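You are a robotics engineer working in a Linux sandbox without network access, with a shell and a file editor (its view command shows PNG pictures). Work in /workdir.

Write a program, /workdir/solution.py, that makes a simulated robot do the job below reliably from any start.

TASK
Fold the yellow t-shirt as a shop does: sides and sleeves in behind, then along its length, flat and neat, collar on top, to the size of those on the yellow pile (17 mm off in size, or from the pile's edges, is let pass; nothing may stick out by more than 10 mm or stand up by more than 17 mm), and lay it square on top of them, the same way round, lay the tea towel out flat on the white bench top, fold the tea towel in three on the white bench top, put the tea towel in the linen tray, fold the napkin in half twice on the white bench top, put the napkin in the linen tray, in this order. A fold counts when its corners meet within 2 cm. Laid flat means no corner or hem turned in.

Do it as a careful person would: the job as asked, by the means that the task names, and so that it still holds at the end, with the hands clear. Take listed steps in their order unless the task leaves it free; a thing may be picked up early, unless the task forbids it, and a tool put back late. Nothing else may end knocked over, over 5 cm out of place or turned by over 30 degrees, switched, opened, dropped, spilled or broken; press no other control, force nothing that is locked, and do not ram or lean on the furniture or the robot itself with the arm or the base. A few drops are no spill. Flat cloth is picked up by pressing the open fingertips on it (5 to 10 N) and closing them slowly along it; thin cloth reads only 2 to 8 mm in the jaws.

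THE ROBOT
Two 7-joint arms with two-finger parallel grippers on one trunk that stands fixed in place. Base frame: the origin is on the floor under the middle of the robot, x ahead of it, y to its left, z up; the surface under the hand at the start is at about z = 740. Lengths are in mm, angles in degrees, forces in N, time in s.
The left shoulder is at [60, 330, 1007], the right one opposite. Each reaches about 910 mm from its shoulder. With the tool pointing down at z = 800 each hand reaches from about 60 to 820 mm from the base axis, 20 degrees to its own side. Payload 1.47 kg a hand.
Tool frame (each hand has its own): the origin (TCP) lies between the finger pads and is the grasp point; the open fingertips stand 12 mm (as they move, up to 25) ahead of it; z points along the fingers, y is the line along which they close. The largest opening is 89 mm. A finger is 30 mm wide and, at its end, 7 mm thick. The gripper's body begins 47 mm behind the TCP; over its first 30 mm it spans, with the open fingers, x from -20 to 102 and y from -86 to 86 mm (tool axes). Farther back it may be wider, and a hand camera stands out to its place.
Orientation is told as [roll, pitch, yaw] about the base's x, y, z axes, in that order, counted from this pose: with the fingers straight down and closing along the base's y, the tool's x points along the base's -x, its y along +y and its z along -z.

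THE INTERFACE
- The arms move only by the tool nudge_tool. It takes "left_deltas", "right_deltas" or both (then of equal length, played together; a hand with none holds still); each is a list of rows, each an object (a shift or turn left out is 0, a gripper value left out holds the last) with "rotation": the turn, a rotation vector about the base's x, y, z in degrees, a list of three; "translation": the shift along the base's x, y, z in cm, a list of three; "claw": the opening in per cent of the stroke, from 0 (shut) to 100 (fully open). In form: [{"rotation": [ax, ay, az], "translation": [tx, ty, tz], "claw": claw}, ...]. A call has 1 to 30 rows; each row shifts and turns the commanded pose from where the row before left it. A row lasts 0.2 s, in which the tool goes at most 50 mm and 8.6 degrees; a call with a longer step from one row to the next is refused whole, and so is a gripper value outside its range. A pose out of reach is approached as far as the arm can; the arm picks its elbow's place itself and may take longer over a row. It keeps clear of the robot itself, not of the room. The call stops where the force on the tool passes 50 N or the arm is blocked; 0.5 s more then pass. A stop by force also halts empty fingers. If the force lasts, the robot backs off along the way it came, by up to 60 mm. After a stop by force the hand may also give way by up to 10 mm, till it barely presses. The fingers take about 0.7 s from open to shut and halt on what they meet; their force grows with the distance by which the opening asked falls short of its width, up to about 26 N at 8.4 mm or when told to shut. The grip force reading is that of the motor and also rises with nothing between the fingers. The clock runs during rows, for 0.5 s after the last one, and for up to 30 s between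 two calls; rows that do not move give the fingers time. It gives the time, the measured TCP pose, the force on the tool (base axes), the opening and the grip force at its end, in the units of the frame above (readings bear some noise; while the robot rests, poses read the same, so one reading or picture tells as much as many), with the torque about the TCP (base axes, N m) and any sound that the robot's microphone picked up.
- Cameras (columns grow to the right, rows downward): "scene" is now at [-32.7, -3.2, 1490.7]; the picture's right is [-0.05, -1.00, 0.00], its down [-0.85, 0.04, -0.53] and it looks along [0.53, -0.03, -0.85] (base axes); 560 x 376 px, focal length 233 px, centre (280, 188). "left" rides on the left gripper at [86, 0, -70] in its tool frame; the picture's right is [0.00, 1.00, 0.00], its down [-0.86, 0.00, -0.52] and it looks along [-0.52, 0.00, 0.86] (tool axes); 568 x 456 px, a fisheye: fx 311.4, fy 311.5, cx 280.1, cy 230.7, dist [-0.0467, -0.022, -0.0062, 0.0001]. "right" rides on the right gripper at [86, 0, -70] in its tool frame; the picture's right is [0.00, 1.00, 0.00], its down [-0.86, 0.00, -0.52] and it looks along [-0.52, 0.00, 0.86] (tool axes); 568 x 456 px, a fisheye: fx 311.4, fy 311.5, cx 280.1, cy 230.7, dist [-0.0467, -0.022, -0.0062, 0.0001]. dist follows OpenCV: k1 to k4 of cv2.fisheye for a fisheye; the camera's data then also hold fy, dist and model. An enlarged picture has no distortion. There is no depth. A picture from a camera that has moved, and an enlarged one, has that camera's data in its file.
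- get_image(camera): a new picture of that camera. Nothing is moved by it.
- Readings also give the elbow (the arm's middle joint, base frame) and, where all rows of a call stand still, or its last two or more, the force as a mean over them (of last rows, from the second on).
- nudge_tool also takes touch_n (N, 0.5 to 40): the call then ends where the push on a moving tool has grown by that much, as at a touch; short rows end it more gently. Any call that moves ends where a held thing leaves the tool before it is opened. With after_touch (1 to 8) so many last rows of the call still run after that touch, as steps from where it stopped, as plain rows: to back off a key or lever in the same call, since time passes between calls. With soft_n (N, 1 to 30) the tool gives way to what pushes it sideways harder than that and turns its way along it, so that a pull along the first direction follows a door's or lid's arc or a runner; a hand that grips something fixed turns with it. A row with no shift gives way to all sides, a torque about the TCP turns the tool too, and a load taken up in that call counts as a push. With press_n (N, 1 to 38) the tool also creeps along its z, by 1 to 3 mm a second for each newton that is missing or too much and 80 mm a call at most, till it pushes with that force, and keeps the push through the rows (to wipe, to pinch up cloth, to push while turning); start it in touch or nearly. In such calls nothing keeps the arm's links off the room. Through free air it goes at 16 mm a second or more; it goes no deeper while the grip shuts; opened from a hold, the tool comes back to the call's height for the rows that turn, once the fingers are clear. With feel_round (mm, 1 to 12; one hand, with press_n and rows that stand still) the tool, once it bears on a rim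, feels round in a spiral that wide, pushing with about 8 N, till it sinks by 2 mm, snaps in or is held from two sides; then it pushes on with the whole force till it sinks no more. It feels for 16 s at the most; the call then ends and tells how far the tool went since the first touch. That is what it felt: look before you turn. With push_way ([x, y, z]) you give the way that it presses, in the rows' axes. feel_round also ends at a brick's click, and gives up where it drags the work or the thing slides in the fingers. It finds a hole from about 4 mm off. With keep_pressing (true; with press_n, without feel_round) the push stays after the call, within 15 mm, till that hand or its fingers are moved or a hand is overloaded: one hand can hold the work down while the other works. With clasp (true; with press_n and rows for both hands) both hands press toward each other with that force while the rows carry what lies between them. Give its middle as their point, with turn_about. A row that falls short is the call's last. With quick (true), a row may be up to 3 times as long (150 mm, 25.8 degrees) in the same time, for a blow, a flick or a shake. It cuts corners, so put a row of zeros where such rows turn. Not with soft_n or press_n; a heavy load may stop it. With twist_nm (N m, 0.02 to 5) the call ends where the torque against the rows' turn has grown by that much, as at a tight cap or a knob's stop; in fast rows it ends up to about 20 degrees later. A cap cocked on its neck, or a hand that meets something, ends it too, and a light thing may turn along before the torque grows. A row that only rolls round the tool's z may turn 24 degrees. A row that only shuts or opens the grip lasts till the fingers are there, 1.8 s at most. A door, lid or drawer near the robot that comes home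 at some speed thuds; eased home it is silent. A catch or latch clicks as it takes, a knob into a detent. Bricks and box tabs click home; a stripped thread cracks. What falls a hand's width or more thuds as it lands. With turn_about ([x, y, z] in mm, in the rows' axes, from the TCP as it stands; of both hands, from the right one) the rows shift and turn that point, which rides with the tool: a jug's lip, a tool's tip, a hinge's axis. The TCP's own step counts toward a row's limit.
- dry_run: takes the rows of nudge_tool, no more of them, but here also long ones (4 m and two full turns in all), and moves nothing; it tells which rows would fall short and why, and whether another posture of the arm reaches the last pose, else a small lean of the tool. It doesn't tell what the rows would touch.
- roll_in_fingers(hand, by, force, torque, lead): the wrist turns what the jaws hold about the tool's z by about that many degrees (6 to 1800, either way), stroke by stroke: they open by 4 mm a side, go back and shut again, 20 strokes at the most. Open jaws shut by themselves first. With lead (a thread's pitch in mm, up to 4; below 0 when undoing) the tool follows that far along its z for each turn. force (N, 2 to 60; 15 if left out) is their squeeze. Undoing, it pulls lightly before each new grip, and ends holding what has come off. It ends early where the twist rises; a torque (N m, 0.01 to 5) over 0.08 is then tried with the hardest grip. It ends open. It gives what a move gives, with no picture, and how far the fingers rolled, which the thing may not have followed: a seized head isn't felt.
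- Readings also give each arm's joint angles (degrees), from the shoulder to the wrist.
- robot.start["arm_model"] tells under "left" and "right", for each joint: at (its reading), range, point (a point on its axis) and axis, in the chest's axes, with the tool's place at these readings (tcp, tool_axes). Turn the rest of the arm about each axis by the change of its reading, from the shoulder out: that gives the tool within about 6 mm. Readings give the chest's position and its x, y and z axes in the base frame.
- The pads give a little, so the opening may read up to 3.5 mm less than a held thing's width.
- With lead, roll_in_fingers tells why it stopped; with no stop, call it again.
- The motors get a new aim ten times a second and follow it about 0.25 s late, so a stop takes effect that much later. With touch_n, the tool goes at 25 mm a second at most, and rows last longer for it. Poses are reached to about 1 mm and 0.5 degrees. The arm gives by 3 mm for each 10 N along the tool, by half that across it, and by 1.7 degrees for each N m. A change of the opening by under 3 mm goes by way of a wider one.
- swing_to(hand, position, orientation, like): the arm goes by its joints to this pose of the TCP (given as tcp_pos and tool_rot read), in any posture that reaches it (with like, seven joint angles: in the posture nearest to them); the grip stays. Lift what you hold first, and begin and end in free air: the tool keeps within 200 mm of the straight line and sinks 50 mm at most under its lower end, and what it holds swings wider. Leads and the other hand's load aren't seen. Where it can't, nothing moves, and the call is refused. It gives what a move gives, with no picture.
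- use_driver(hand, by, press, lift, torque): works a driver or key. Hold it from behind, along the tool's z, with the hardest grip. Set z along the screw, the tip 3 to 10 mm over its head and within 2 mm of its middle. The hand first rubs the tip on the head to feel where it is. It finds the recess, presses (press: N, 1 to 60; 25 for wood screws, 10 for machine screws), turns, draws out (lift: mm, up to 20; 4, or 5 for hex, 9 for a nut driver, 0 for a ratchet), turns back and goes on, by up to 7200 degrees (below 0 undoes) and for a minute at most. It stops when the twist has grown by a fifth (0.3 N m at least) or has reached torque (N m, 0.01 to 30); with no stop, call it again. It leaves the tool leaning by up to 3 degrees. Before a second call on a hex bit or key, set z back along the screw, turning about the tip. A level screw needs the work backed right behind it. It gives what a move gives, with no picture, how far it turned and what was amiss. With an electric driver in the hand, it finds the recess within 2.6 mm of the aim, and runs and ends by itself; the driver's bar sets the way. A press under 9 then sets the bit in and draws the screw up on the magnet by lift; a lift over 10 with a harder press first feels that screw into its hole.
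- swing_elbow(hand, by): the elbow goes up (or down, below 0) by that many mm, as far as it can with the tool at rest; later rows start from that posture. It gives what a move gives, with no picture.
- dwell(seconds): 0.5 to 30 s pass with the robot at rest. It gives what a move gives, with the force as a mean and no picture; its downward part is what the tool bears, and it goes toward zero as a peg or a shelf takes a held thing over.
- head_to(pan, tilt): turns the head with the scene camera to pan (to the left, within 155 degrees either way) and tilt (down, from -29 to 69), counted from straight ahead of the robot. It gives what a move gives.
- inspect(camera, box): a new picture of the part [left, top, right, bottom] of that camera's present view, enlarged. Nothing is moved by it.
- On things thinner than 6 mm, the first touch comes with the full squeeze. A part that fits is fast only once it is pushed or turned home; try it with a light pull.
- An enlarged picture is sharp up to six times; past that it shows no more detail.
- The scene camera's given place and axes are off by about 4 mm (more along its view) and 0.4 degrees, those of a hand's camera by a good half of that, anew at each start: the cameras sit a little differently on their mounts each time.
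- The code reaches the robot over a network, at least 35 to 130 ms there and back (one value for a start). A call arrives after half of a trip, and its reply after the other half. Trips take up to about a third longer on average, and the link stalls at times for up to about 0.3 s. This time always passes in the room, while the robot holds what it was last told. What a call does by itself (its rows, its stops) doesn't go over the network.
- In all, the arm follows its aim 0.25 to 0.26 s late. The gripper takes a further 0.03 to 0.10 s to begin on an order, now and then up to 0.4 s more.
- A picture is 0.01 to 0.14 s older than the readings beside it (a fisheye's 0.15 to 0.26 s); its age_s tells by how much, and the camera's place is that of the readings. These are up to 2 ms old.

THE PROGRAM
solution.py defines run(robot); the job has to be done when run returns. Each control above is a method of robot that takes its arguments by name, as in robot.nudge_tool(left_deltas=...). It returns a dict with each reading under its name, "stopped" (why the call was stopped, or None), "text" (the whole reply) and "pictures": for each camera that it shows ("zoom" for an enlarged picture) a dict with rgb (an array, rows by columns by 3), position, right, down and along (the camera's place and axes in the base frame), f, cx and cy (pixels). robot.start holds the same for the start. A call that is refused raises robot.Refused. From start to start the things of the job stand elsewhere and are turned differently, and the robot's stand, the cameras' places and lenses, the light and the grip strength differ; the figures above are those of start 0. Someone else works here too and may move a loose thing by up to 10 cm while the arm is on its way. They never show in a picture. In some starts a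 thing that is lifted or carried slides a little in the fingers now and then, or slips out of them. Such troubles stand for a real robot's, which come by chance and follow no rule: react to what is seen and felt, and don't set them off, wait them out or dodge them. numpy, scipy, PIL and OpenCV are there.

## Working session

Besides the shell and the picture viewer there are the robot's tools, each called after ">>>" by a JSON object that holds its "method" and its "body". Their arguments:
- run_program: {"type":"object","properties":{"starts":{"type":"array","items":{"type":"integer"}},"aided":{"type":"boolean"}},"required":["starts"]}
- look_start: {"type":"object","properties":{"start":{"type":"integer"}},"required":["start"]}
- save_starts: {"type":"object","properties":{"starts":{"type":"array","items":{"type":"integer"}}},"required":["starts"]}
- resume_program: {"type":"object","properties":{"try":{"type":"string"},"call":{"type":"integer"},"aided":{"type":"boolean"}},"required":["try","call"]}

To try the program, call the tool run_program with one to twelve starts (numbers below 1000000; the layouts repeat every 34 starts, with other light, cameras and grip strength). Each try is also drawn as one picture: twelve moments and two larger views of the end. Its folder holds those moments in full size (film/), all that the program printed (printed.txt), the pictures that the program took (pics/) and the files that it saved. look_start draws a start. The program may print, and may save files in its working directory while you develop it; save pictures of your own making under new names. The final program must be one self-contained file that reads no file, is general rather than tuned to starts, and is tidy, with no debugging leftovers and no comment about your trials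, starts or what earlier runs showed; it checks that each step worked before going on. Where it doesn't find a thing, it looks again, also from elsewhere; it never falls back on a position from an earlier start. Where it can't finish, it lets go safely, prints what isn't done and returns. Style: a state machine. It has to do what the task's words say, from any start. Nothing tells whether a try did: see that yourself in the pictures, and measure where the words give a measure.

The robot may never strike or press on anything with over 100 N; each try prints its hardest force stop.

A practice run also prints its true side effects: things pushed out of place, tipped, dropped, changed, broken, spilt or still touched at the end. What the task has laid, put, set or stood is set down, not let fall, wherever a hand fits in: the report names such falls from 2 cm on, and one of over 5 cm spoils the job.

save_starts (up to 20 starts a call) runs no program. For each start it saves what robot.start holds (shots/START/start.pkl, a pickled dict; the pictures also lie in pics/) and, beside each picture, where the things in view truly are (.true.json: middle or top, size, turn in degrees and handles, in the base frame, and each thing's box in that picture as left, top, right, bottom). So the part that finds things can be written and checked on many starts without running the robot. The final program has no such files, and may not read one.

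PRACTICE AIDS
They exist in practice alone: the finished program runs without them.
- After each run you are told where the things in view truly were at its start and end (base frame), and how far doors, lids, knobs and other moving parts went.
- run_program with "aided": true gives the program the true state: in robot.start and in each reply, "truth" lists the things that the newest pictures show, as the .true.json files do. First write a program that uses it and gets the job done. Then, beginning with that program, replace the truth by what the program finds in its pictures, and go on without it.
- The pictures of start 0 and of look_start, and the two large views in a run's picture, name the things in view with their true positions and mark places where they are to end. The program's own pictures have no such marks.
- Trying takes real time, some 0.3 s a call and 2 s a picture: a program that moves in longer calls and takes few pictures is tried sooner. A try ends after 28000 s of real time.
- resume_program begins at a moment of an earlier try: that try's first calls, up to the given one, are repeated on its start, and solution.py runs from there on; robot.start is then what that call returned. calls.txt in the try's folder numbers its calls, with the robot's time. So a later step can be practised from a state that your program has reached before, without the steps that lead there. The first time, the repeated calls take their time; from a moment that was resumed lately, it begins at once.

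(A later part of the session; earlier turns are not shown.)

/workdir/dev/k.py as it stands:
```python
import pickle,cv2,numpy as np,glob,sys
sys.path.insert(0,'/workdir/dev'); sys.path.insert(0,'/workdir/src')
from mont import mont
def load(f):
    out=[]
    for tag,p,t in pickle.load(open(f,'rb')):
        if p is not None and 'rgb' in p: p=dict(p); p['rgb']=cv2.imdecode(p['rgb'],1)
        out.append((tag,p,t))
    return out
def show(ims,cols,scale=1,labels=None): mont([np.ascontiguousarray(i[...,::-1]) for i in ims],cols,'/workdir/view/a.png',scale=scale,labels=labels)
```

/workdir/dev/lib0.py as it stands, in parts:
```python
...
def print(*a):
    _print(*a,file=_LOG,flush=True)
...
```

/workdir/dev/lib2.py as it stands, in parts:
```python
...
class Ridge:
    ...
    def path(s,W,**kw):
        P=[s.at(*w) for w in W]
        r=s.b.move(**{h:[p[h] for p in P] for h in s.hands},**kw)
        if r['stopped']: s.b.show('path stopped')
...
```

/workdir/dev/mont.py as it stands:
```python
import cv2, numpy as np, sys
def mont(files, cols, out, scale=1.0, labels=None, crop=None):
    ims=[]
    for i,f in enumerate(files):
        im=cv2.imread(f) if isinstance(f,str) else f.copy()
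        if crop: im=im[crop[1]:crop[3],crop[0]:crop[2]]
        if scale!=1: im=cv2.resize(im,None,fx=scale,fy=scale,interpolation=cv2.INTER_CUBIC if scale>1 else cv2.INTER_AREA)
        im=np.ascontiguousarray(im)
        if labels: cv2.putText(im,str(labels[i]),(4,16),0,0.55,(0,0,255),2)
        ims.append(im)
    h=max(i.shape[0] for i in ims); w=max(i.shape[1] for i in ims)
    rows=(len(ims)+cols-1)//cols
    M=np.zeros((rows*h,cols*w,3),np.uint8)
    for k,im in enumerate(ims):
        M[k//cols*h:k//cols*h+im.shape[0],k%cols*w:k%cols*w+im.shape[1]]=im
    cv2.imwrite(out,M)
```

>>> {"method": "run_program", "body": {"starts": [0,2,3,5,8,10,11,12,15,17,26,29], "aided": true}}

```text
start 0: the program ran to its end; ended at 139 s after 57 calls; force stops 0; side effects: none; picture: runs/027_start0/film.png
truly, at the start (base frame, mm): yellow t-shirt middle [456.0, 120.0, 742.0], its own corners (two of the hem, then the upper outer ends) [[225.0, 287.0, 742.0], [225.0, -46.0, 742.0], [571.0, -132.0, 743.0], [571.0, 372.0, 743.0]], the middle of its top edge [659.0, 120.0, 742.0], 100% lying open; tea towel middle [357.0, 483.0, 758.0], its own corners [[300.0, 550.0, 741.0], [388.0, 618.0, 752.0], [407.0, 367.0, 741.0], [280.0, 355.0, 741.0]], 28% lying open; white bench top top [565.0, 120.0, 740.0], turned 90.0 degrees; tray top [602.0, 702.0, 745.0], turned -95.0 degrees; napkin middle [387.0, -344.0, 740.0], its own corners [[219.0, -254.0, 740.0], [298.0, -513.0, 740.0], [555.0, -432.0, 740.0], [478.0, -177.0, 740.0]], 100% lying open; linen tray middle [602.0, 702.0, 755.0], turned -95.0 degrees; folded yellow t-shirt middle [632.0, -317.0, 771.0], turned -88.0 degrees; folded yellow t-shirt middle [637.0, -310.0, 750.0], turned -91.0 degrees
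truly, at the end (base frame, mm): yellow t-shirt middle [456.0, 120.0, 742.0], its own corners (two of the hem, then the upper outer ends) [[225.0, 287.0, 742.0], [225.0, -46.0, 742.0], [571.0, -132.0, 743.0], [571.0, 372.0, 743.0]], the middle of its top edge [659.0, 120.0, 742.0], 100% lying open; tea towel middle [357.0, 483.0, 758.0], its own corners [[300.0, 550.0, 741.0], [388.0, 618.0, 752.0], [407.0, 367.0, 741.0], [280.0, 355.0, 741.0]], 28% lying open; white bench top top [565.0, 120.0, 740.0], turned 90.0 degrees; tray top [602.0, 702.0, 745.0], turned -95.0 degrees; napkin middle [395.0, -329.0, 745.0], its own corners [[281.0, -247.0, 751.0], [300.0, -411.0, 740.0], [519.0, -398.0, 742.0], [459.0, -209.0, 740.0]], 56% lying open; folded yellow t-shirt middle [633.0, -314.0, 771.0], turned -89.0 degrees; folded yellow t-shirt middle [638.0, -308.0, 750.0], turned -92.0 degrees; linen tray middle [602.0, 702.0, 755.0], turned -95.0 degrees

start 2: the program ran to its end; ended at 132 s after 65 calls; force stops 0; side effects: none; picture: runs/027_start2/film.png
truly, at the start (base frame, mm): yellow t-shirt middle [456.0, 70.0, 742.0], its own corners (two of the hem, then the upper outer ends) [[224.0, 237.0, 742.0], [225.0, -96.0, 742.0], [571.0, -182.0, 743.0], [571.0, 323.0, 743.0]], the middle of its top edge [659.0, 70.0, 742.0], 100% lying open; tea towel middle [357.0, 433.0, 758.0], its own corners [[300.0, 500.0, 741.0], [387.0, 568.0, 752.0], [407.0, 317.0, 741.0], [280.0, 305.0, 741.0]], 28% lying open; white bench top top [565.0, 70.0, 740.0], turned 90.0 degrees; tray top [704.0, 574.0, 745.0], turned -97.0 degrees; napkin middle [363.0, -372.0, 740.0], its own corners [[196.0, -280.0, 740.0], [271.0, -539.0, 740.0], [530.0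, -464.0, 740.0], [455.0, -205.0, 740.0]], 100% lying open; linen tray middle [704.0, 574.0, 755.0], turned -97.0 degrees; folded yellow t-shirt middle [754.0, -271.0, 771.0], turned -101.0 degrees; folded yellow t-shirt middle [761.0, -266.0, 750.0], turned -104.0 degrees
truly, at the end (base frame, mm): yellow t-shirt middle [456.0, 70.0, 742.0], its own corners (two of the hem, then the upper outer ends) [[224.0, 237.0, 742.0], [225.0, -96.0, 742.0], [571.0, -182.0, 743.0], [571.0, 323.0, 743.0]], the middle of its top edge [659.0, 70.0, 742.0], 100% lying open; tea towel middle [357.0, 433.0, 758.0], its own corners [[300.0, 500.0, 741.0], [387.0, 568.0, 752.0], [407.0, 317.0, 741.0], [280.0, 305.0, 741.0]], 28% lying open; white bench top top [565.0, 70.0, 740.0], turned 90.0 degrees; tray top [704.0, 574.0, 745.0], turned -97.0 degrees; napkin middle [359.0, -313.0, 744.0], its own corners [[248.0, -238.0, 740.0], [285.0, -412.0, 742.0], [468.0, -376.0, 782.0], [419.0, -200.0, 740.0]], 51% lying open; folded yellow t-shirt middle [754.0, -271.0, 771.0], turned -101.0 degrees; folded yellow t-shirt middle [761.0, -266.0, 750.0], turned -104.0 degrees; linen tray middle [704.0, 574.0, 755.0], turned -97.0 degrees

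start 3: the program ran to its end; ended at 144 s after 59 calls; force stops 0; side effects: none; picture: runs/027_start3/film.png
truly, at the start (base frame, mm): yellow t-shirt middle [456.0, 20.0, 742.0], its own corners (two of the hem, then the upper outer ends) [[224.0, 187.0, 742.0], [225.0, -146.0, 742.0], [571.0, -232.0, 743.0], [571.0, 273.0, 743.0]], the middle of its top edge [659.0, 20.0, 742.0], 100% lying open; tea towel middle [357.0, 383.0, 758.0], its own corners [[300.0, 450.0, 741.0], [387.0, 518.0, 752.0], [407.0, 267.0, 741.0], [280.0, 255.0, 741.0]], 28% lying open; white bench top top [565.0, 20.0, 740.0], turned 90.0 degrees; tray top [746.0, 478.0, 745.0], turned 84.0 degrees; napkin middle [367.0, -411.0, 740.0], its own corners [[239.0, -269.0, 740.0], [226.0, -539.0, 740.0], [495.0, -552.0, 740.0], [509.0, -283.0, 740.0]], 100% lying open; folded yellow t-shirt middle [645.0, -354.0, 771.0], turned -90.0 degrees; folded yellow t-shirt middle [651.0, -348.0, 750.0], turned -93.0 degrees
truly, at the end (base frame, mm): yellow t-shirt middle [456.0, 20.0, 742.0], its own corners (two of the hem, then the upper outer ends) [[224.0, 187.0, 742.0], [225.0, -146.0, 742.0], [571.0, -232.0, 743.0], [571.0, 273.0, 743.0]], the middle of its top edge [659.0, 20.0, 742.0], 100% lying open; tea towel middle [357.0, 383.0, 758.0], its own corners [[300.0, 450.0, 741.0], [387.0, 518.0, 752.0], [407.0, 267.0, 741.0], [280.0, 255.0, 741.0]], 28% lying open; white bench top top [565.0, 20.0, 740.0], turned 90.0 degrees; napkin middle [375.0, -406.0, 745.0], its own corners [[260.0, -291.0, 747.0], [295.0, -497.0, 740.0], [468.0, -496.0, 740.0], [481.0, -326.0, 742.0]], 56% lying open; folded yellow t-shirt middle [645.0, -354.0, 771.0], turned -90.0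 degrees; folded yellow t-shirt middle [651.0, -348.0, 750.0], turned -93.0 degrees

start 5: the program ran to its end; ended at 141 s after 63 calls; force stops 0; side effects: none; picture: runs/027_start5/film.png
truly, at the start (base frame, mm): yellow t-shirt middle [456.0, 20.0, 742.0], its own corners (two of the hem, then the upper outer ends) [[224.0, 187.0, 742.0], [225.0, -146.0, 742.0], [571.0, -232.0, 743.0], [571.0, 273.0, 743.0]], the middle of its top edge [659.0, 20.0, 742.0], 100% lying open; tea towel middle [357.0, 383.0, 758.0], its own corners [[300.0, 450.0, 741.0], [387.0, 518.0, 752.0], [407.0, 267.0, 741.0], [280.0, 255.0, 741.0]], 28% lying open; white bench top top [565.0, 20.0, 740.0], turned 90.0 degrees; tray top [640.0, 499.0, 745.0], turned 96.0 degrees; napkin middle [375.0, -413.0, 740.0], its own corners [[243.0, -275.0, 740.0], [238.0, -545.0, 740.0], [508.0, -550.0, 740.0], [513.0, -280.0, 740.0]], 100% lying open; linen tray middle [640.0, 499.0, 755.0], turned 96.0 degrees; folded yellow t-shirt middle [794.0, -233.0, 771.0], turned -95.0 degrees
truly, at the end (base frame, mm): yellow t-shirt middle [456.0, 20.0, 742.0], its own corners (two of the hem, then the upper outer ends) [[224.0, 187.0, 742.0], [225.0, -146.0, 742.0], [571.0, -232.0, 743.0], [571.0, 273.0, 743.0]], the middle of its top edge [659.0, 20.0, 742.0], 100% lying open; tea towel middle [357.0, 383.0, 758.0], its own corners [[300.0, 450.0, 741.0], [387.0, 518.0, 752.0], [407.0, 267.0, 741.0], [280.0, 255.0, 741.0]], 28% lying open; white bench top top [565.0, 20.0, 740.0], turned 90.0 degrees; tray top [640.0, 499.0, 745.0], turned 96.0 degrees; napkin middle [370.0, -380.0, 742.0], its own corners [[245.0, -316.0, 740.0], [294.0, -472.0, 740.0], [476.0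, -474.0, 740.0], [479.0, -298.0, 740.0]], 51% lying open; linen tray middle [640.0, 499.0, 755.0], turned 96.0 degrees; folded yellow t-shirt middle [794.0, -233.0, 771.0], turned -95.0 degrees; folded yellow t-shirt middle [800.0, -227.0, 750.0], turned -98.0 degrees

start 8: the program ran to its end; ended at 140 s after 59 calls; force stops 0; side effects: none; picture: runs/027_start8/film.png
truly, at the start (base frame, mm): yellow t-shirt middle [456.0, 20.0, 742.0], its own corners (two of the hem, then the upper outer ends) [[225.0, 187.0, 742.0], [225.0, -146.0, 742.0], [571.0, -232.0, 743.0], [571.0, 272.0, 743.0]], the middle of its top edge [659.0, 20.0, 742.0], 100% lying open; tea towel middle [357.0, 383.0, 758.0], its own corners [[300.0, 450.0, 741.0], [388.0, 518.0, 752.0], [407.0, 267.0, 741.0], [280.0, 255.0, 741.0]], 28% lying open; white bench top top [565.0, 20.0, 740.0], turned 90.0 degrees; tray top [697.0, 553.0, 745.0], turned 104.0 degrees; napkin middle [368.0, -408.0, 740.0], its own corners [[250.0, -258.0, 740.0], [218.0, -526.0, 740.0], [486.0, -558.0, 740.0], [518.0, -290.0, 740.0]], 100% lying open; folded yellow t-shirt middle [650.0, -355.0, 771.0], turned -87.0 degrees; folded yellow t-shirt middle [656.0, -348.0, 750.0], turned -89.0 degrees
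truly, at the end (base frame, mm): yellow t-shirt middle [456.0, 20.0, 742.0], its own corners (two of the hem, then the upper outer ends) [[225.0, 187.0, 742.0], [225.0, -146.0, 742.0], [571.0, -232.0, 743.0], [571.0, 272.0, 743.0]], the middle of its top edge [659.0, 20.0, 742.0], 100% lying open; tea towel middle [357.0, 383.0, 758.0], its own corners [[300.0, 450.0, 741.0], [388.0, 518.0, 752.0], [407.0, 267.0, 741.0], [280.0, 255.0, 741.0]], 28% lying open; white bench top top [565.0, 20.0, 740.0], turned 90.0 degrees; tray top [697.0, 553.0, 745.0], turned 104.0 degrees; napkin middle [373.0, -439.0, 745.0], its own corners [[272.0, -329.0, 758.0], [269.0, -514.0, 743.0], [447.0, -553.0, 740.0], [477.0, -384.0, 741.0]], 53% lying open; folded yellow t-shirt middle [650.0, -355.0, 771.0], turned -87.0 degrees; folded yellow t-shirt middle [656.0, -348.0, 750.0], turned -89.0 degrees

start 10: the program ran to its end; ended at 116 s after 63 calls; force stops 0; side effects: none; picture: runs/027_start10/film.png
truly, at the start (base frame, mm): yellow t-shirt middle [456.0, 70.0, 742.0], its own corners (two of the hem, then the upper outer ends) [[224.0, 237.0, 742.0], [225.0, -96.0, 742.0], [571.0, -182.0, 743.0], [571.0, 323.0, 743.0]], the middle of its top edge [659.0, 70.0, 742.0], 100% lying open; tea towel middle [357.0, 433.0, 758.0], its own corners [[300.0, 500.0, 741.0], [387.0, 568.0, 752.0], [407.0, 317.0, 741.0], [280.0, 305.0, 741.0]], 28% lying open; white bench top top [565.0, 70.0, 740.0], turned 90.0 degrees; tray top [679.0, 525.0, 745.0], turned -21.0 degrees; napkin middle [334.0, -362.0, 740.0], its own corners [[187.0, -241.0, 740.0], [213.0, -509.0, 740.0], [482.0, -483.0, 740.0], [455.0, -214.0, 740.0]], 100% lying open; linen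 tray middle [679.0, 525.0, 755.0], turned -21.0 degrees
truly, at the end (base frame, mm): yellow t-shirt middle [456.0, 70.0, 742.0], its own corners (two of the hem, then the upper outer ends) [[224.0, 237.0, 742.0], [225.0, -96.0, 742.0], [571.0, -182.0, 743.0], [571.0, 323.0, 743.0]], the middle of its top edge [659.0, 70.0, 742.0], 100% lying open; tea towel middle [357.0, 433.0, 758.0], its own corners [[300.0, 500.0, 741.0], [387.0, 568.0, 752.0], [407.0, 317.0, 741.0], [280.0, 305.0, 741.0]], 28% lying open; white bench top top [565.0, 70.0, 740.0], turned 90.0 degrees; tray top [679.0, 525.0, 745.0], turned -21.0 degrees; napkin middle [358.0, -290.0, 745.0], its own corners [[312.0, -164.0, 740.0], [248.0, -350.0, 740.0], [419.0, -382.0, 766.0], [463.0, -236.0, 748.0]], 49% lying open; folded yellow t-shirt middle [709.0, -313.0, 771.0], turned -80.0 degrees; folded yellow t-shirt middle [713.0, -306.0, 750.0], turned -82.0 degrees; linen tray middle [679.0, 525.0, 755.0], turned -21.0 degrees

start 11: the program ran to its end; ended at 124 s after 59 calls; force stops 0; side effects: none; picture: runs/027_start11/film.png
truly, at the start (base frame, mm): yellow t-shirt middle [456.0, -30.0, 742.0], its own corners (two of the hem, then the upper outer ends) [[225.0, 137.0, 742.0], [225.0, -196.0, 742.0], [571.0, -282.0, 743.0], [571.0, 222.0, 743.0]], the middle of its top edge [659.0, -30.0, 742.0], 100% lying open; tea towel middle [357.0, 333.0, 758.0], its own corners [[300.0, 400.0, 741.0], [388.0, 468.0, 752.0], [407.0, 217.0, 741.0], [280.0, 205.0, 741.0]], 28% lying open; white bench top top [565.0, -30.0, 740.0], turned 90.0 degrees; tray top [565.0, 643.0, 745.0], turned -8.0 degrees; napkin middle [386.0, -473.0, 740.0], its own corners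 [[256.0, -333.0, 740.0], [246.0, -603.0, 740.0], [516.0, -613.0, 740.0], [526.0, -343.0, 740.0]], 100% lying open
truly, at the end (base frame, mm): yellow t-shirt middle [456.0, -30.0, 742.0], its own corners (two of the hem, then the upper outer ends) [[225.0, 137.0, 742.0], [225.0, -196.0, 742.0], [571.0, -282.0, 743.0], [571.0, 222.0, 743.0]], the middle of its top edge [659.0, -30.0, 742.0], 100% lying open; tea towel middle [357.0, 333.0, 758.0], its own corners [[300.0, 400.0, 741.0], [388.0, 468.0, 752.0], [407.0, 217.0, 741.0], [280.0, 205.0, 741.0]], 28% lying open; white bench top top [565.0, -30.0, 740.0], turned 90.0 degrees; tray top [565.0, 643.0, 745.0], turned -8.0 degrees; napkin middle [384.0, -486.0, 744.0], its own corners [[277.0, -394.0, 773.0], [274.0, -579.0, 740.0], [496.0, -588.0, 748.0], [489.0, -394.0, 740.0]], 62% lying open; folded yellow t-shirt middle [692.0, -431.0, 771.0], turned -92.0 degrees; folded yellow t-shirt middle [698.0, -425.0, 750.0], turned -95.0 degrees

start 12: the program ran to its end; ended at 126 s after 63 calls; force stops 0; side effects: none; picture: runs/027_start12/film.png
truly, at the start (base frame, mm): yellow t-shirt middle [456.0, 70.0, 742.0], its own corners (two of the hem, then the upper outer ends) [[224.0, 237.0, 742.0], [225.0, -96.0, 742.0], [571.0, -182.0, 743.0], [571.0, 323.0, 743.0]], the middle of its top edge [659.0, 70.0, 742.0], 100% lying open; tea towel middle [357.0, 433.0, 758.0], its own corners [[300.0, 500.0, 741.0], [387.0, 568.0, 752.0], [407.0, 317.0, 741.0], [280.0, 305.0, 741.0]], 28% lying open; white bench top top [565.0, 70.0, 740.0], turned 90.0 degrees; tray top [727.0, 635.0, 745.0], turned -5.0 degrees; napkin middle [365.0, -383.0, 740.0], its own corners [[220.0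, -259.0, 740.0], [241.0, -528.0, 740.0], [510.0, -507.0, 740.0], [489.0, -238.0, 740.0]], 100% lying open; folded yellow t-shirt middle [730.0, -322.0, 771.0], turned -56.0 degrees; linen tray middle [727.0, 635.0, 755.0], turned -5.0 degrees; folded yellow t-shirt middle [731.0, -314.0, 750.0], turned -59.0 degrees
truly, at the end (base frame, mm): yellow t-shirt middle [456.0, 70.0, 742.0], its own corners (two of the hem, then the upper outer ends) [[224.0, 237.0, 742.0], [225.0, -96.0, 742.0], [571.0, -182.0, 743.0], [571.0, 323.0, 743.0]], the middle of its top edge [659.0, 70.0, 742.0], 100% lying open; tea towel middle [357.0, 433.0, 758.0], its own corners [[300.0, 500.0, 741.0], [387.0, 568.0, 752.0], [407.0, 317.0, 741.0], [280.0, 305.0, 741.0]], 28% lying open; white bench top top [565.0, 70.0, 740.0], turned 90.0 degrees; napkin middle [367.0, -342.0, 744.0], its own corners [[253.0, -277.0, 750.0], [276.0, -442.0, 740.0], [489.0, -432.0, 740.0], [450.0, -245.0, 740.0]], 57% lying open; folded yellow t-shirt middle [730.0, -322.0, 771.0], turned -56.0 degrees; folded yellow t-shirt middle [731.0, -314.0, 750.0], turned -59.0 degrees; linen tray middle [727.0, 635.0, 755.0], turned -5.0 degrees

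start 15: the program ran to its end; ended at 120 s after 57 calls; force stops 0; side effects: none; picture: runs/027_start15/film.png
truly, at the start (base frame, mm): yellow t-shirt middle [456.0, 20.0, 742.0], its own corners (two of the hem, then the upper outer ends) [[225.0, 187.0, 742.0], [225.0, -146.0, 742.0], [571.0, -232.0, 743.0], [571.0, 272.0, 743.0]], the middle of its top edge [659.0, 20.0, 742.0], 100% lying open; tea towel middle [357.0, 383.0, 758.0], its own corners [[300.0, 450.0, 741.0], [388.0, 518.0, 752.0], [407.0, 267.0, 741.0], [280.0, 255.0, 741.0]], 28% lying open; white bench top top [565.0, 20.0, 740.0], turned 90.0 degrees; tray top [649.0, 594.0, 745.0], turned -178.0 degrees; napkin middle [399.0, -421.0, 740.0], its own corners [[250.0, -301.0, 740.0], [279.0, -570.0, 740.0], [548.0, -541.0, 740.0], [519.0, -272.0, 740.0]], 100% lying open; linen tray middle [649.0, 594.0, 755.0], turned -178.0 degrees
truly, at the end (base frame, mm): yellow t-shirt middle [456.0, 20.0, 742.0], its own corners (two of the hem, then the upper outer ends) [[225.0, 187.0, 742.0], [225.0, -146.0, 742.0], [571.0, -232.0, 743.0], [571.0, 272.0, 743.0]], the middle of its top edge [659.0, 20.0, 742.0], 100% lying open; tea towel middle [357.0, 383.0, 758.0], its own corners [[300.0, 450.0, 741.0], [388.0, 518.0, 752.0], [407.0, 267.0, 741.0], [280.0, 255.0, 741.0]], 28% lying open; white bench top top [565.0, 20.0, 740.0], turned 90.0 degrees; tray top [649.0, 594.0, 745.0], turned -178.0 degrees; napkin middle [400.0, -425.0, 744.0], its own corners [[264.0, -354.0, 740.0], [337.0, -539.0, 740.0], [521.0, -490.0, 740.0], [479.0, -298.0, 740.0]], 59% lying open; folded yellow t-shirt middle [772.0, -306.0, 771.0], turned -62.0 degrees; folded yellow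 t-shirt middle [774.0, -298.0, 750.0], turned -65.0 degrees; linen tray middle [649.0, 594.0, 755.0], turned -178.0 degrees

start 17: the program ran to its end; ended at 144 s after 65 calls; force stops 0; side effects: none; picture: runs/027_start17/film.png
truly, at the start (base frame, mm): yellow t-shirt middle [456.0, 20.0, 742.0], its own corners (two of the hem, then the upper outer ends) [[225.0, 187.0, 742.0], [225.0, -146.0, 742.0], [571.0, -232.0, 743.0], [571.0, 272.0, 743.0]], the middle of its top edge [659.0, 20.0, 742.0], 100% lying open; tea towel middle [357.0, 383.0, 758.0], its own corners [[300.0, 450.0, 741.0], [388.0, 518.0, 752.0], [407.0, 267.0, 741.0], [280.0, 255.0, 741.0]], 28% lying open; white bench top top [565.0, 20.0, 740.0], turned 90.0 degrees; tray top [673.0, 612.0, 745.0], turned -136.0 degrees; napkin middle [384.0, -412.0, 740.0], its own corners [[242.0, -284.0, 740.0], [256.0, -554.0, 740.0], [526.0, -540.0, 740.0], [512.0, -270.0, 740.0]], 100% lying open; linen tray middle [673.0, 612.0, 755.0], turned -136.0 degrees
truly, at the end (base frame, mm): yellow t-shirt middle [456.0, 20.0, 742.0], its own corners (two of the hem, then the upper outer ends) [[225.0, 187.0, 742.0], [225.0, -146.0, 742.0], [571.0, -232.0, 743.0], [571.0, 272.0, 743.0]], the middle of its top edge [659.0, 20.0, 742.0], 100% lying open; tea towel middle [357.0, 383.0, 758.0], its own corners [[300.0, 450.0, 741.0], [388.0, 518.0, 752.0], [407.0, 267.0, 741.0], [280.0, 255.0, 741.0]], 28% lying open; white bench top top [565.0, 20.0, 740.0], turned 90.0 degrees; tray top [673.0, 612.0, 745.0], turned -136.0 degrees; napkin middle [384.0, -357.0, 744.0], its own corners [[277.0, -278.0, 740.0], [297.0, -445.0, 755.0], [491.0, -423.0, 740.0], [465.0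, -264.0, 740.0]], 53% lying open; folded yellow t-shirt middle [755.0, -325.0, 771.0], turned -59.0 degrees; folded yellow t-shirt middle [756.0, -316.0, 750.0], turned -61.0 degrees; linen tray middle [673.0, 612.0, 755.0], turned -136.0 degrees

start 26: the program ran to its end; ended at 103 s after 57 calls; force stops 0; side effects: none; picture: runs/027_start26/film.png
truly, at the start (base frame, mm): yellow t-shirt middle [506.0, 20.0, 742.0], its own corners (two of the hem, then the upper outer ends) [[274.0, 187.0, 742.0], [275.0, -146.0, 742.0], [621.0, -232.0, 743.0], [621.0, 273.0, 743.0]], the middle of its top edge [709.0, 20.0, 742.0], 100% lying open; tea towel middle [407.0, 383.0, 758.0], its own corners [[350.0, 450.0, 741.0], [437.0, 518.0, 752.0], [457.0, 267.0, 741.0], [330.0, 255.0, 741.0]], 28% lying open; white bench top top [615.0, 20.0, 740.0], turned 90.0 degrees; tray top [775.0, 597.0, 745.0], turned -149.0 degrees; napkin middle [414.0, -415.0, 740.0], its own corners [[288.0, -271.0, 740.0], [271.0, -541.0, 740.0], [540.0, -558.0, 740.0], [558.0, -289.0, 740.0]], 100% lying open
truly, at the end (base frame, mm): yellow t-shirt middle [506.0, 20.0, 742.0], its own corners (two of the hem, then the upper outer ends) [[274.0, 187.0, 742.0], [275.0, -146.0, 742.0], [621.0, -232.0, 743.0], [621.0, 273.0, 743.0]], the middle of its top edge [709.0, 20.0, 742.0], 100% lying open; tea towel middle [407.0, 383.0, 758.0], its own corners [[350.0, 450.0, 741.0], [437.0, 518.0, 752.0], [457.0, 267.0, 741.0], [330.0, 255.0, 741.0]], 28% lying open; white bench top top [615.0, 20.0, 740.0], turned 90.0 degrees; tray top [775.0, 597.0, 745.0], turned -149.0 degrees; napkin middle [433.0, -422.0, 743.0], its own corners [[330.0, -327.0,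 744.0], [353.0, -517.0, 740.0], [505.0, -515.0, 740.0], [534.0, -357.0, 740.0]], 47% lying open; folded yellow t-shirt middle [696.0, -411.0, 771.0], turned -75.0 degrees; folded yellow t-shirt middle [700.0, -404.0, 750.0], turned -78.0 degrees

start 29: the program ran to its end; ended at 139 s after 63 calls; force stops 0; side effects: none; picture: runs/027_start29/film.png
truly, at the start (base frame, mm): yellow t-shirt middle [456.0, 70.0, 742.0], its own corners (two of the hem, then the upper outer ends) [[225.0, 237.0, 742.0], [225.0, -96.0, 742.0], [571.0, -182.0, 743.0], [571.0, 322.0, 743.0]], the middle of its top edge [659.0, 70.0, 742.0], 100% lying open; tea towel middle [357.0, 433.0, 758.0], its own corners [[300.0, 500.0, 741.0], [388.0, 568.0, 752.0], [407.0, 317.0, 741.0], [280.0, 305.0, 741.0]], 28% lying open; white bench top top [565.0, 70.0, 740.0], turned 90.0 degrees; tray top [774.0, 616.0, 745.0], turned -75.0 degrees; napkin middle [385.0, -369.0, 740.0], its own corners [[231.0, -256.0, 740.0], [272.0, -523.0, 740.0], [539.0, -482.0, 740.0], [498.0, -215.0, 740.0]], 100% lying open; folded yellow t-shirt middle [653.0, -318.0, 771.0], turned -84.0 degrees; folded yellow t-shirt middle [658.0, -311.0, 750.0], turned -87.0 degrees; linen tray middle [774.0, 616.0, 755.0], turned -75.0 degrees
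truly, at the end (base frame, mm): yellow t-shirt middle [456.0, 70.0, 742.0], its own corners (two of the hem, then the upper outer ends) [[225.0, 237.0, 742.0], [225.0, -96.0, 742.0], [571.0, -182.0, 743.0], [571.0, 322.0, 743.0]], the middle of its top edge [659.0, 70.0, 742.0], 100% lying open; tea towel middle [357.0, 433.0, 758.0], its own corners [[300.0, 500.0, 741.0], [388.0, 568.0, 752.0], [407.0, 317.0, 741.0], [280.0, 305.0, 741.0]], 28% lying open; white bench top top [565.0, 70.0, 740.0], turned 90.0 degrees; napkin middle [387.0, -325.0, 744.0], its own corners [[254.0, -246.0, 744.0], [296.0, -446.0, 740.0], [504.0, -414.0, 740.0], [480.0, -215.0, 751.0]], 64% lying open; folded yellow t-shirt middle [653.0, -318.0, 771.0], turned -84.0 degrees; folded yellow t-shirt middle [658.0, -311.0, 750.0], turned -87.0 degrees; linen tray middle [774.0, 616.0, 755.0], turned -75.0 degrees
```

```bash
cd /workdir; cat runs/027_start*/log.txt | sort -k2,2n | cut -c1-150
```

```text
  SHORT [62/214]  ached as far as the arm can: row 4 (row 4: the arm would meet the robot's body; short by 26.0 mm and 4.0 degrees) right joints allow
  SHORT [62/215]  ached as far as the arm can: row 1 (row 1: the arm would meet the robot's body; short by 17.0 mm and 2.0 degrees) right joints allow
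  SHORT [75/238]  ached as far as the arm can: row 3 (row 3: the arm would meet the robot's body; short by 23.0 mm and 3.0 degrees) right joints allow
  SHORT [76/239]  ached as far as the arm can: row 1 (row 1: the arm would meet the robot's body; short by 19.0 mm and 2.0 degrees) right joints allow
  SHORT [85/269]  ached as far as the arm can: row 3 (row 3: the arm would meet the robot's body; short by 21.0 mm and 3.0 degrees) right joints allow
  SHORT [86/270]  ached as far as the arm can: row 1 (row 1: the arm would meet the robot's body; short by 19.0 mm and 2.0 degrees) right joints allow
  STOP [103/395]  nudge_tool stopped in row 3 (right hand): the held thing left the tool; the commanded pose is now the measured one
  STOP [26/71]  nudge_tool stopped in row 3 (right hand): the held thing left the tool; the commanded pose is now the measured one
  STOP [38/110]  nudge_tool stopped in row 10 (right hand): the held thing left the tool; the commanded pose is now the measured one
  STOP [43/124]  nudge_tool stopped in row 3 (right hand): the held thing left the tool; the commanded pose is now the measured one
  STOP [91/356]  nudge_tool stopped in row 30 (right hand): the held thing left the tool; the commanded pose is now the measured one
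  pinch [128/423] r5.1
  pinch [22/55] r4.3
  pinch [50/174] r4.9
  pinch [51/192] r3.2
  pinch [81/235] r5.3
  pinch [92/324] r5.5
V 0 (72, 9, 0, 6.5, 0) slid 0 k 0 w 2.1 fz 5.8 tops 7.0 35.0 31.0 sides [233, 239, 251, 268]
V 0 (72, 9, 0, 6.5, 0) slid 0 k 2 w 1.4 fz 13.7 tops 18.0 23.0 20.0 sides [214, 183, 261, 237]
V 0 (72, 9, 0, 6.5, 0) slid 0 k 4 w 1.5 fz 4.8 tops 24.0 28.0 25.0 sides [183, 194, 211, 211]
V 0 (72, 9, 0, 6.5, 0) slid 1 k 1 w 0.1 fz 4.3 tops 19.0 54.0 39.0 sides [257, 224, 262, 195]
V 0 (72, 9, 0, 6.5, 0) slid 1 k 3 w 0.0 fz 3.9 tops 27.0 22.0 24.0 sides [169, 200, 259, 201]
V 0 (72, 9, 0, 6.5, 0) slid 1 k 5 w 1.9 fz 5.3 tops 19.0 21.0 20.0 sides [204, 210, 200, 228]
V 1 (72, 3.2, 0, 6.5, 0) slid 0 k 1 w 1.9 fz 7.9 tops 0.0 31.0 20.0 sides [261, 199, 252, 222]
V 1 (72, 3.2, 0, 6.5, 0) slid 0 k 3 w 2.1 fz 16.4 tops 22.0 22.0 20.0 sides [190, 168, 257, 220]
V 1 (72, 3.2, 0, 6.5, 0) slid 0 k 5 w 1.9 fz 7.2 tops 29.0 31.0 30.0 sides [165, 219, 198, 182]
V 1 (72, 3.2, 0, 6.5, 0) slid 1 k 0 w 0.0 fz 6.8 tops 0.0 0.0 0.0 sides [265, 180, 265, 270]
V 1 (72, 3.2, 0, 6.5, 0) slid 1 k 2 w 0.0 fz 8.6 tops 0.0 0.0 0.0 sides [221, 172, 262, 229]
V 1 (72, 3.2, 0, 6.5, 0) slid 1 k 4 w 1.6 fz 6.7 tops 27.0 26.0 26.0 sides [195, 191, 202, 160]
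V 2 (72, 3.2, 2, 6.5, 0) slid 0 k 0 w 0.0 fz 7.1 tops 0.0 15.0 12.0 sides [265, 174, 265, 270]
V 2 (72, 3.2, 2, 6.5, 0) slid 0 k 2 w 1.7 fz 8.8 tops 17.0 24.0 19.0 sides [224, 190, 261, 209]
V 2 (72, 3.2, 2, 6.5, 0) slid 0 k 4 w 1.7 fz 6.4 tops 33.0 33.0 33.0 sides [182, 225, 227, 214]
V 2 (72, 3.2, 2, 6.5, 0) slid 1 k 1 w 0.0 fz 9.3 tops 0.0 0.0 8.0 sides [255, 206, 260, 192]
V 2 (72, 3.2, 2, 6.5, 0) slid 1 k 3 w 1.7 fz -0.4 tops 19.0 21.0 18.0 sides [209, 208, 261, 234]
V 2 (72, 3.2, 2, 6.5, 0) slid 1 k 5 w 1.3 fz 7.1 tops 29.0 51.0 42.0 sides [178, 187, 182, 175]
V 3 (72, 20, 0, 5, 0) slid 0 k 1 w 1.7 fz 7.0 tops 0.0 26.0 23.0 sides [255, 179, 257, 205]
V 3 (72, 20, 0, 5, 0) slid 0 k 3 w 2.1 fz 4.0 tops 50.0 49.0 50.0 sides [144, 237, 239, 173]
V 3 (72, 20, 0, 5, 0) slid 0 k 5 w 0.0 fz 6.6 tops 28.0 28.0 30.0 sides [209, 173, 170, 224]
V 3 (72, 20, 0, 5, 0) slid 1 k 0 w 0.1 fz 4.8 tops 0.0 0.0 0.0 sides [263, 177, 265, 270]
V 3 (72, 20, 0, 5, 0) slid 1 k 2 w 1.8 fz 17.3 tops 20.0 21.0 22.0 sides [213, 179, 255, 209]
V 3 (72, 20, 0, 5, 0) slid 1 k 4 w 1.6 fz 6.4 tops 32.0 32.0 32.0 sides [166, 221, 214, 199]
V 4 (72, 9, 0, 2.5, 0) slid 0 k 0 w 0.0 fz 2.9 tops 0.0 1.0 0.0 sides [266, 185, 266, 270]
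V 4 (72, 9, 0, 2.5, 0) slid 0 k 2 w 2.1 fz 3.5 tops 19.0 19.0 18.0 sides [210, 231, 263, 230]
V 4 (72, 9, 0, 2.5, 0) slid 0 k 4 w 1.6 fz 3.0 tops 22.0 25.0 19.0 sides [194, 208, 229, 224]
V 4 (72, 9, 0, 2.5, 0) slid 1 k 1 w 1.8 fz 2.6 tops 16.0 19.0 17.0 sides [264, 199, 263, 241]
V 4 (72, 9, 0, 2.5, 0) slid 1 k 3 w 2.0 fz 3.0 tops 15.0 21.0 16.0 sides [177, 191, 258, 193]
V 4 (72, 9, 0, 2.5, 0) slid 1 k 5 w 0.0 fz 3.5 tops 18.0 18.0 18.0 sides [164, 182, 176, 235]
V 5 (72, 3.2, 0, 9, 0) slid 0 k 1 w 0.0 fz 16.0 tops 31.0 53.0 45.0 sides [237, 239, 238, 181]
V 5 (72, 3.2, 0, 9, 0) slid 0 k 3 w 2.0 fz 10.2 tops 20.0 32.0 25.0 sides [189, 187, 258, 231]
V 5 (72, 3.2, 0, 9, 0) slid 0 k 5 w 1.5 fz 10.7 tops 25.0 27.0 27.0 sides [185, 182, 172, 212]
V 5 (72, 3.2, 0, 9, 0) slid 1 k 0 w 0.0 fz 17.8 tops 0.0 0.0 0.0 sides [264, 169, 263, 271]
V 5 (72, 3.2, 0, 9, 0) slid 1 k 2 w 1.8 fz 3.3 tops 39.0 38.0 37.0 sides [216, 222, 261, 202]
V 5 (72, 3.2, 0, 9, 0) slid 1 k 4 w 0.0 fz 9.8 tops 24.0 22.0 22.0 sides [170, 197, 215, 189]
V 6 (72, 9, 0, 6.5, 16) slid 0 k 0 w 1.5 fz 6.9 tops 0.0 38.0 17.0 sides [259, 212, 266, 269]
V 6 (72, 9, 0, 6.5, 16) slid 0 k 2 w 1.6 fz 7.2 tops 20.0 27.0 22.0 sides [204, 205, 254, 227]
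V 6 (72, 9, 0, 6.5, 16) slid 0 k 4 w 0.2 fz 7.4 tops 20.0 20.0 20.0 sides [190, 167, 213, 204]
V 6 (72, 9, 0, 6.5, 16) slid 1 k 1 w 0.0 fz 10.7 tops 0.0 0.0 9.0 sides [259, 194, 260, 184]
V 6 (72, 9, 0, 6.5, 16) slid 1 k 3 w 0.0 fz 7.1 tops 0.0 0.0 0.0 sides [161, 179, 261, 235]
V 6 (72, 9, 0, 6.5, 16) slid 1 k 5 w 1.3 fz 6.9 tops 26.0 30.0 26.0 sides [197, 174, 152, 167]
V 7 (72, 3.2, 0, 6.5, 16) slid 0 k 1 w 2.2 fz 6.2 tops 9.0 32.0 18.0 sides [263, 177, 261, 234]
V 7 (72, 3.2, 0, 6.5, 16) slid 0 k 3 w 1.7 fz 5.2 tops 19.0 29.0 24.0 sides [186, 194, 259, 213]
V 7 (72, 3.2, 0, 6.5, 16) slid 0 k 5 w 1.8 fz 6.9 tops 33.0 33.0 33.0 sides [185, 222, 194, 212]
V 7 (72, 3.2, 0, 6.5, 16) slid 1 k 0 w 1.6 fz 7.7 tops 0.0 22.0 19.0 sides [264, 222, 267, 270]
V 7 (72, 3.2, 0, 6.5, 16) slid 1 k 2 w 1.9 fz 9.0 tops 8.0 31.0 27.0 sides [209, 201, 260, 197]
V 7 (72, 3.2, 0, 6.5, 16) slid 1 k 4 w 1.5 fz 7.9 tops 18.0 35.0 19.0 sides [208, 200, 237, 229]
V 8 (44, 9, 0, 6.5, 0) slid 0 k 0 w 0.1 fz 7.0 tops 0.0 0.0 0.0 sides [266, 194, 268, 270]
V 8 (44, 9, 0, 6.5, 0) slid 0 k 2 w 0.0 fz 8.3 tops 23.0 23.0 23.0 sides [234, 168, 257, 208]
V 8 (44, 9, 0, 6.5, 0) slid 0 k 4 w 1.7 fz 6.2 tops 27.0 30.0 29.0 sides [175, 234, 239, 180]
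V 8 (44, 9, 0, 6.5, 0) slid 1 k 1 w 0.0 fz 8.3 tops 0.0 0.0 0.0 sides [262, 185, 263, 224]
V 8 (44, 9, 0, 6.5, 0) slid 1 k 3 w 1.4 fz 2.5 tops 20.0 20.0 32.0 sides [197, 180, 255, 209]
V 8 (44, 9, 0, 6.5, 0) slid 1 k 5 w 1.6 fz 7.1 tops 32.0 32.0 32.0 sides [167, 213, 191, 200]
V 9 (44, 3.2, 0, 6.5, 0) slid 0 k 1 w 0.0 fz 6.7 tops 0.0 12.0 17.0 sides [260, 194, 262, 203]
V 9 (44, 3.2, 0, 6.5, 0) slid 0 k 3 w 1.5 fz 2.5 tops 17.0 37.0 33.0 sides [176, 231, 262, 218]
V 9 (44, 3.2, 0, 6.5, 0) slid 0 k 5 w 0.1 fz 5.7 tops 19.0 22.0 21.0 sides [199, 190, 197, 222]
V 9 (44, 3.2, 0, 6.5, 0) slid 1 k 0 w 0.0 fz 7.6 tops 0.0 0.0 0.0 sides [258, 197, 268, 270]
V 9 (44, 3.2, 0, 6.5, 0) slid 1 k 2 w 1.4 fz 12.1 tops 17.0 21.0 19.0 sides [244, 203, 263, 241]
V 9 (44, 3.2, 0, 6.5, 0) slid 1 k 4 w 0.0 fz 7.3 tops 17.0 29.0 30.0 sides [177, 191, 236, 170]
V 10 (86, 6, 0, 6.5, 0) slid 0 k 0 w 0.2 fz 8.5 tops 0.0 0.0 0.0 sides [259, 167, 265, 270]
V 10 (86, 6, 0, 6.5, 0) slid 0 k 2 w 1.5 fz 13.5 tops 45.0 50.0 50.0 sides [202, 232, 239, 179]
V 10 (86, 6, 0, 6.5, 0) slid 0 k 4 w 1.5 fz 6.0 tops 25.0 34.0 28.0 sides [200, 186, 216, 223]
V 10 (86, 6, 0, 6.5, 0) slid 1 k 1 w 2.0 fz 7.0 tops 0.0 27.0 20.0 sides [257, 169, 255, 208]
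V 10 (86, 6, 0, 6.5, 0) slid 1 k 3 w 1.6 fz 3.1 tops 25.0 43.0 32.0 sides [162, 222, 260, 204]
V 10 (86, 6, 0, 6.5, 0) slid 1 k 5 w 1.6 fz 10.0 tops 22.0 28.0 24.0 sides [168, 195, 161, 189]
V 11 (72, 9, 0, 6.5, 35) slid 0 k 1 w 1.9 fz 6.8 tops 17.0 20.0 19.0 sides [257, 220, 263, 225]
V 11 (72, 9, 0, 6.5, 35) slid 0 k 3 w 1.7 fz 5.2 tops 22.0 23.0 22.0 sides [200, 206, 255, 199]
V 11 (72, 9, 0, 6.5, 35) slid 0 k 5 w 0.0 fz 9.4 tops 20.0 18.0 19.0 sides [191, 152, 161, 206]
V 11 (72, 9, 0, 6.5, 35) slid 1 k 0 w 1.7 fz 8.3 tops 0.0 24.0 16.0 sides [265, 198, 266, 270]
V 11 (72, 9, 0, 6.5, 35) slid 1 k 2 w 1.5 fz 9.1 tops 9.0 15.0 15.0 sides [218, 193, 261, 193]
V 11 (72, 9, 0, 6.5, 35) slid 1 k 4 w 0.0 fz 9.8 tops 0.0 0.0 31.0 sides [162, 178, 237, 237]
```

```bash
cd /workdir && ls runs/027_start15/pics | head -8; python3 - <<'E'
import cv2,glob,numpy as np
fs=sorted(glob.glob('runs/027_start15/pics/*scene.png'))[:9]
ims=[cv2.resize(cv2.imread(f)[100:300,200:440],None,fx=2,fy=2,interpolation=cv2.INTER_CUBIC) for f in fs]
cv2.imwrite('view/a.png',np.vstack([np.hstack(ims[i:i+3]) for i in (0,3)]))
E
```

```text
000_left.json
000_left.png
000_right.json
000_right.png
000_scene.json
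000_scene.png
002_scene.json
002_scene.png
```

View /workdir/view/a.png

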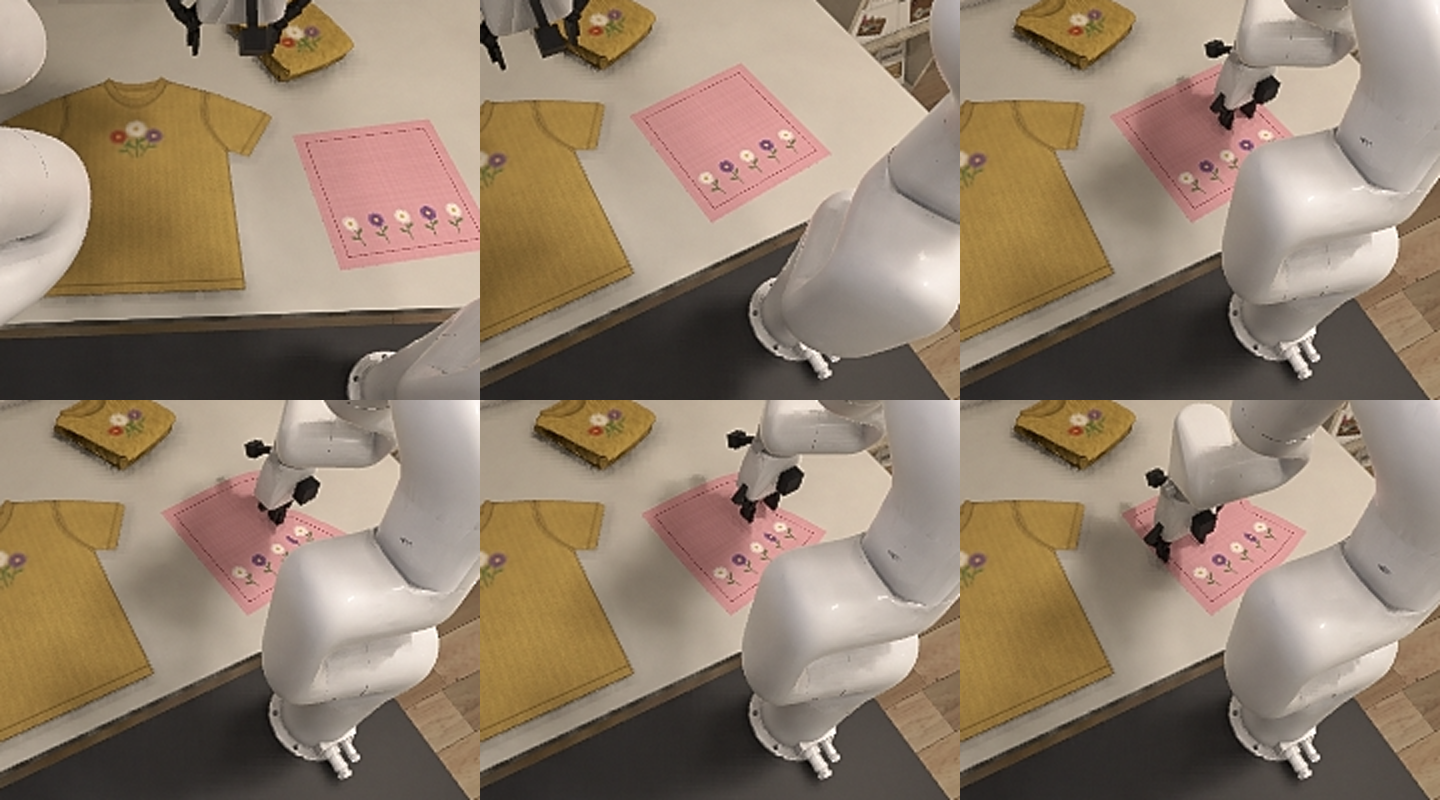

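```bash
cd /workdir && python3 - <<'E'
import sys; sys.path.insert(0,'dev')
from k import *
ims=[];labs=[]
for s in (0,2,3,8,10,26):
    K=load(f'keep/r26/{s}.pkl'); p,t=[(p,t) for tag,p,t in K if tag=='flat:l'][-1]
    t=[x for x in t if x['name']=='tea towel'][0]; print(s,np.round(t['own_corners']).tolist(),t['top_z'])
    ims.append(cv2.resize(p['rgb'][55:135,130:430],None,fx=2.7,fy=2.7,interpolation=cv2.INTER_CUBIC)); labs.append(str(s))
show(ims,2,1,labs)
E
```

```text
0 [[330.0, -46.0, 748.0], [334.0, 244.0, 741.0], [774.0, 237.0, 741.0], [768.0, -45.0, 741.0]] 749.0
2 [[336.0, -66.0, 746.0], [361.0, 215.0, 757.0], [783.0, 200.0, 741.0], [773.0, -74.0, 741.0]] 757.0
3 [[369.0, -75.0, 748.0], [370.0, 214.0, 741.0], [806.0, 198.0, 741.0], [801.0, -78.0, 741.0]] 751.0
8 [[352.0, -109.0, 748.0], [336.0, 177.0, 741.0], [775.0, 197.0, 741.0], [788.0, -80.0, 741.0]] 752.0
10 [[392.0, -57.0, 749.0], [385.0, 235.0, 741.0], [814.0, 231.0, 742.0], [829.0, -51.0, 741.0]] 757.0
26 [[370.0, -82.0, 749.0], [367.0, 211.0, 741.0], [791.0, 209.0, 741.0], [805.0, -73.0, 741.0]] 755.0
```

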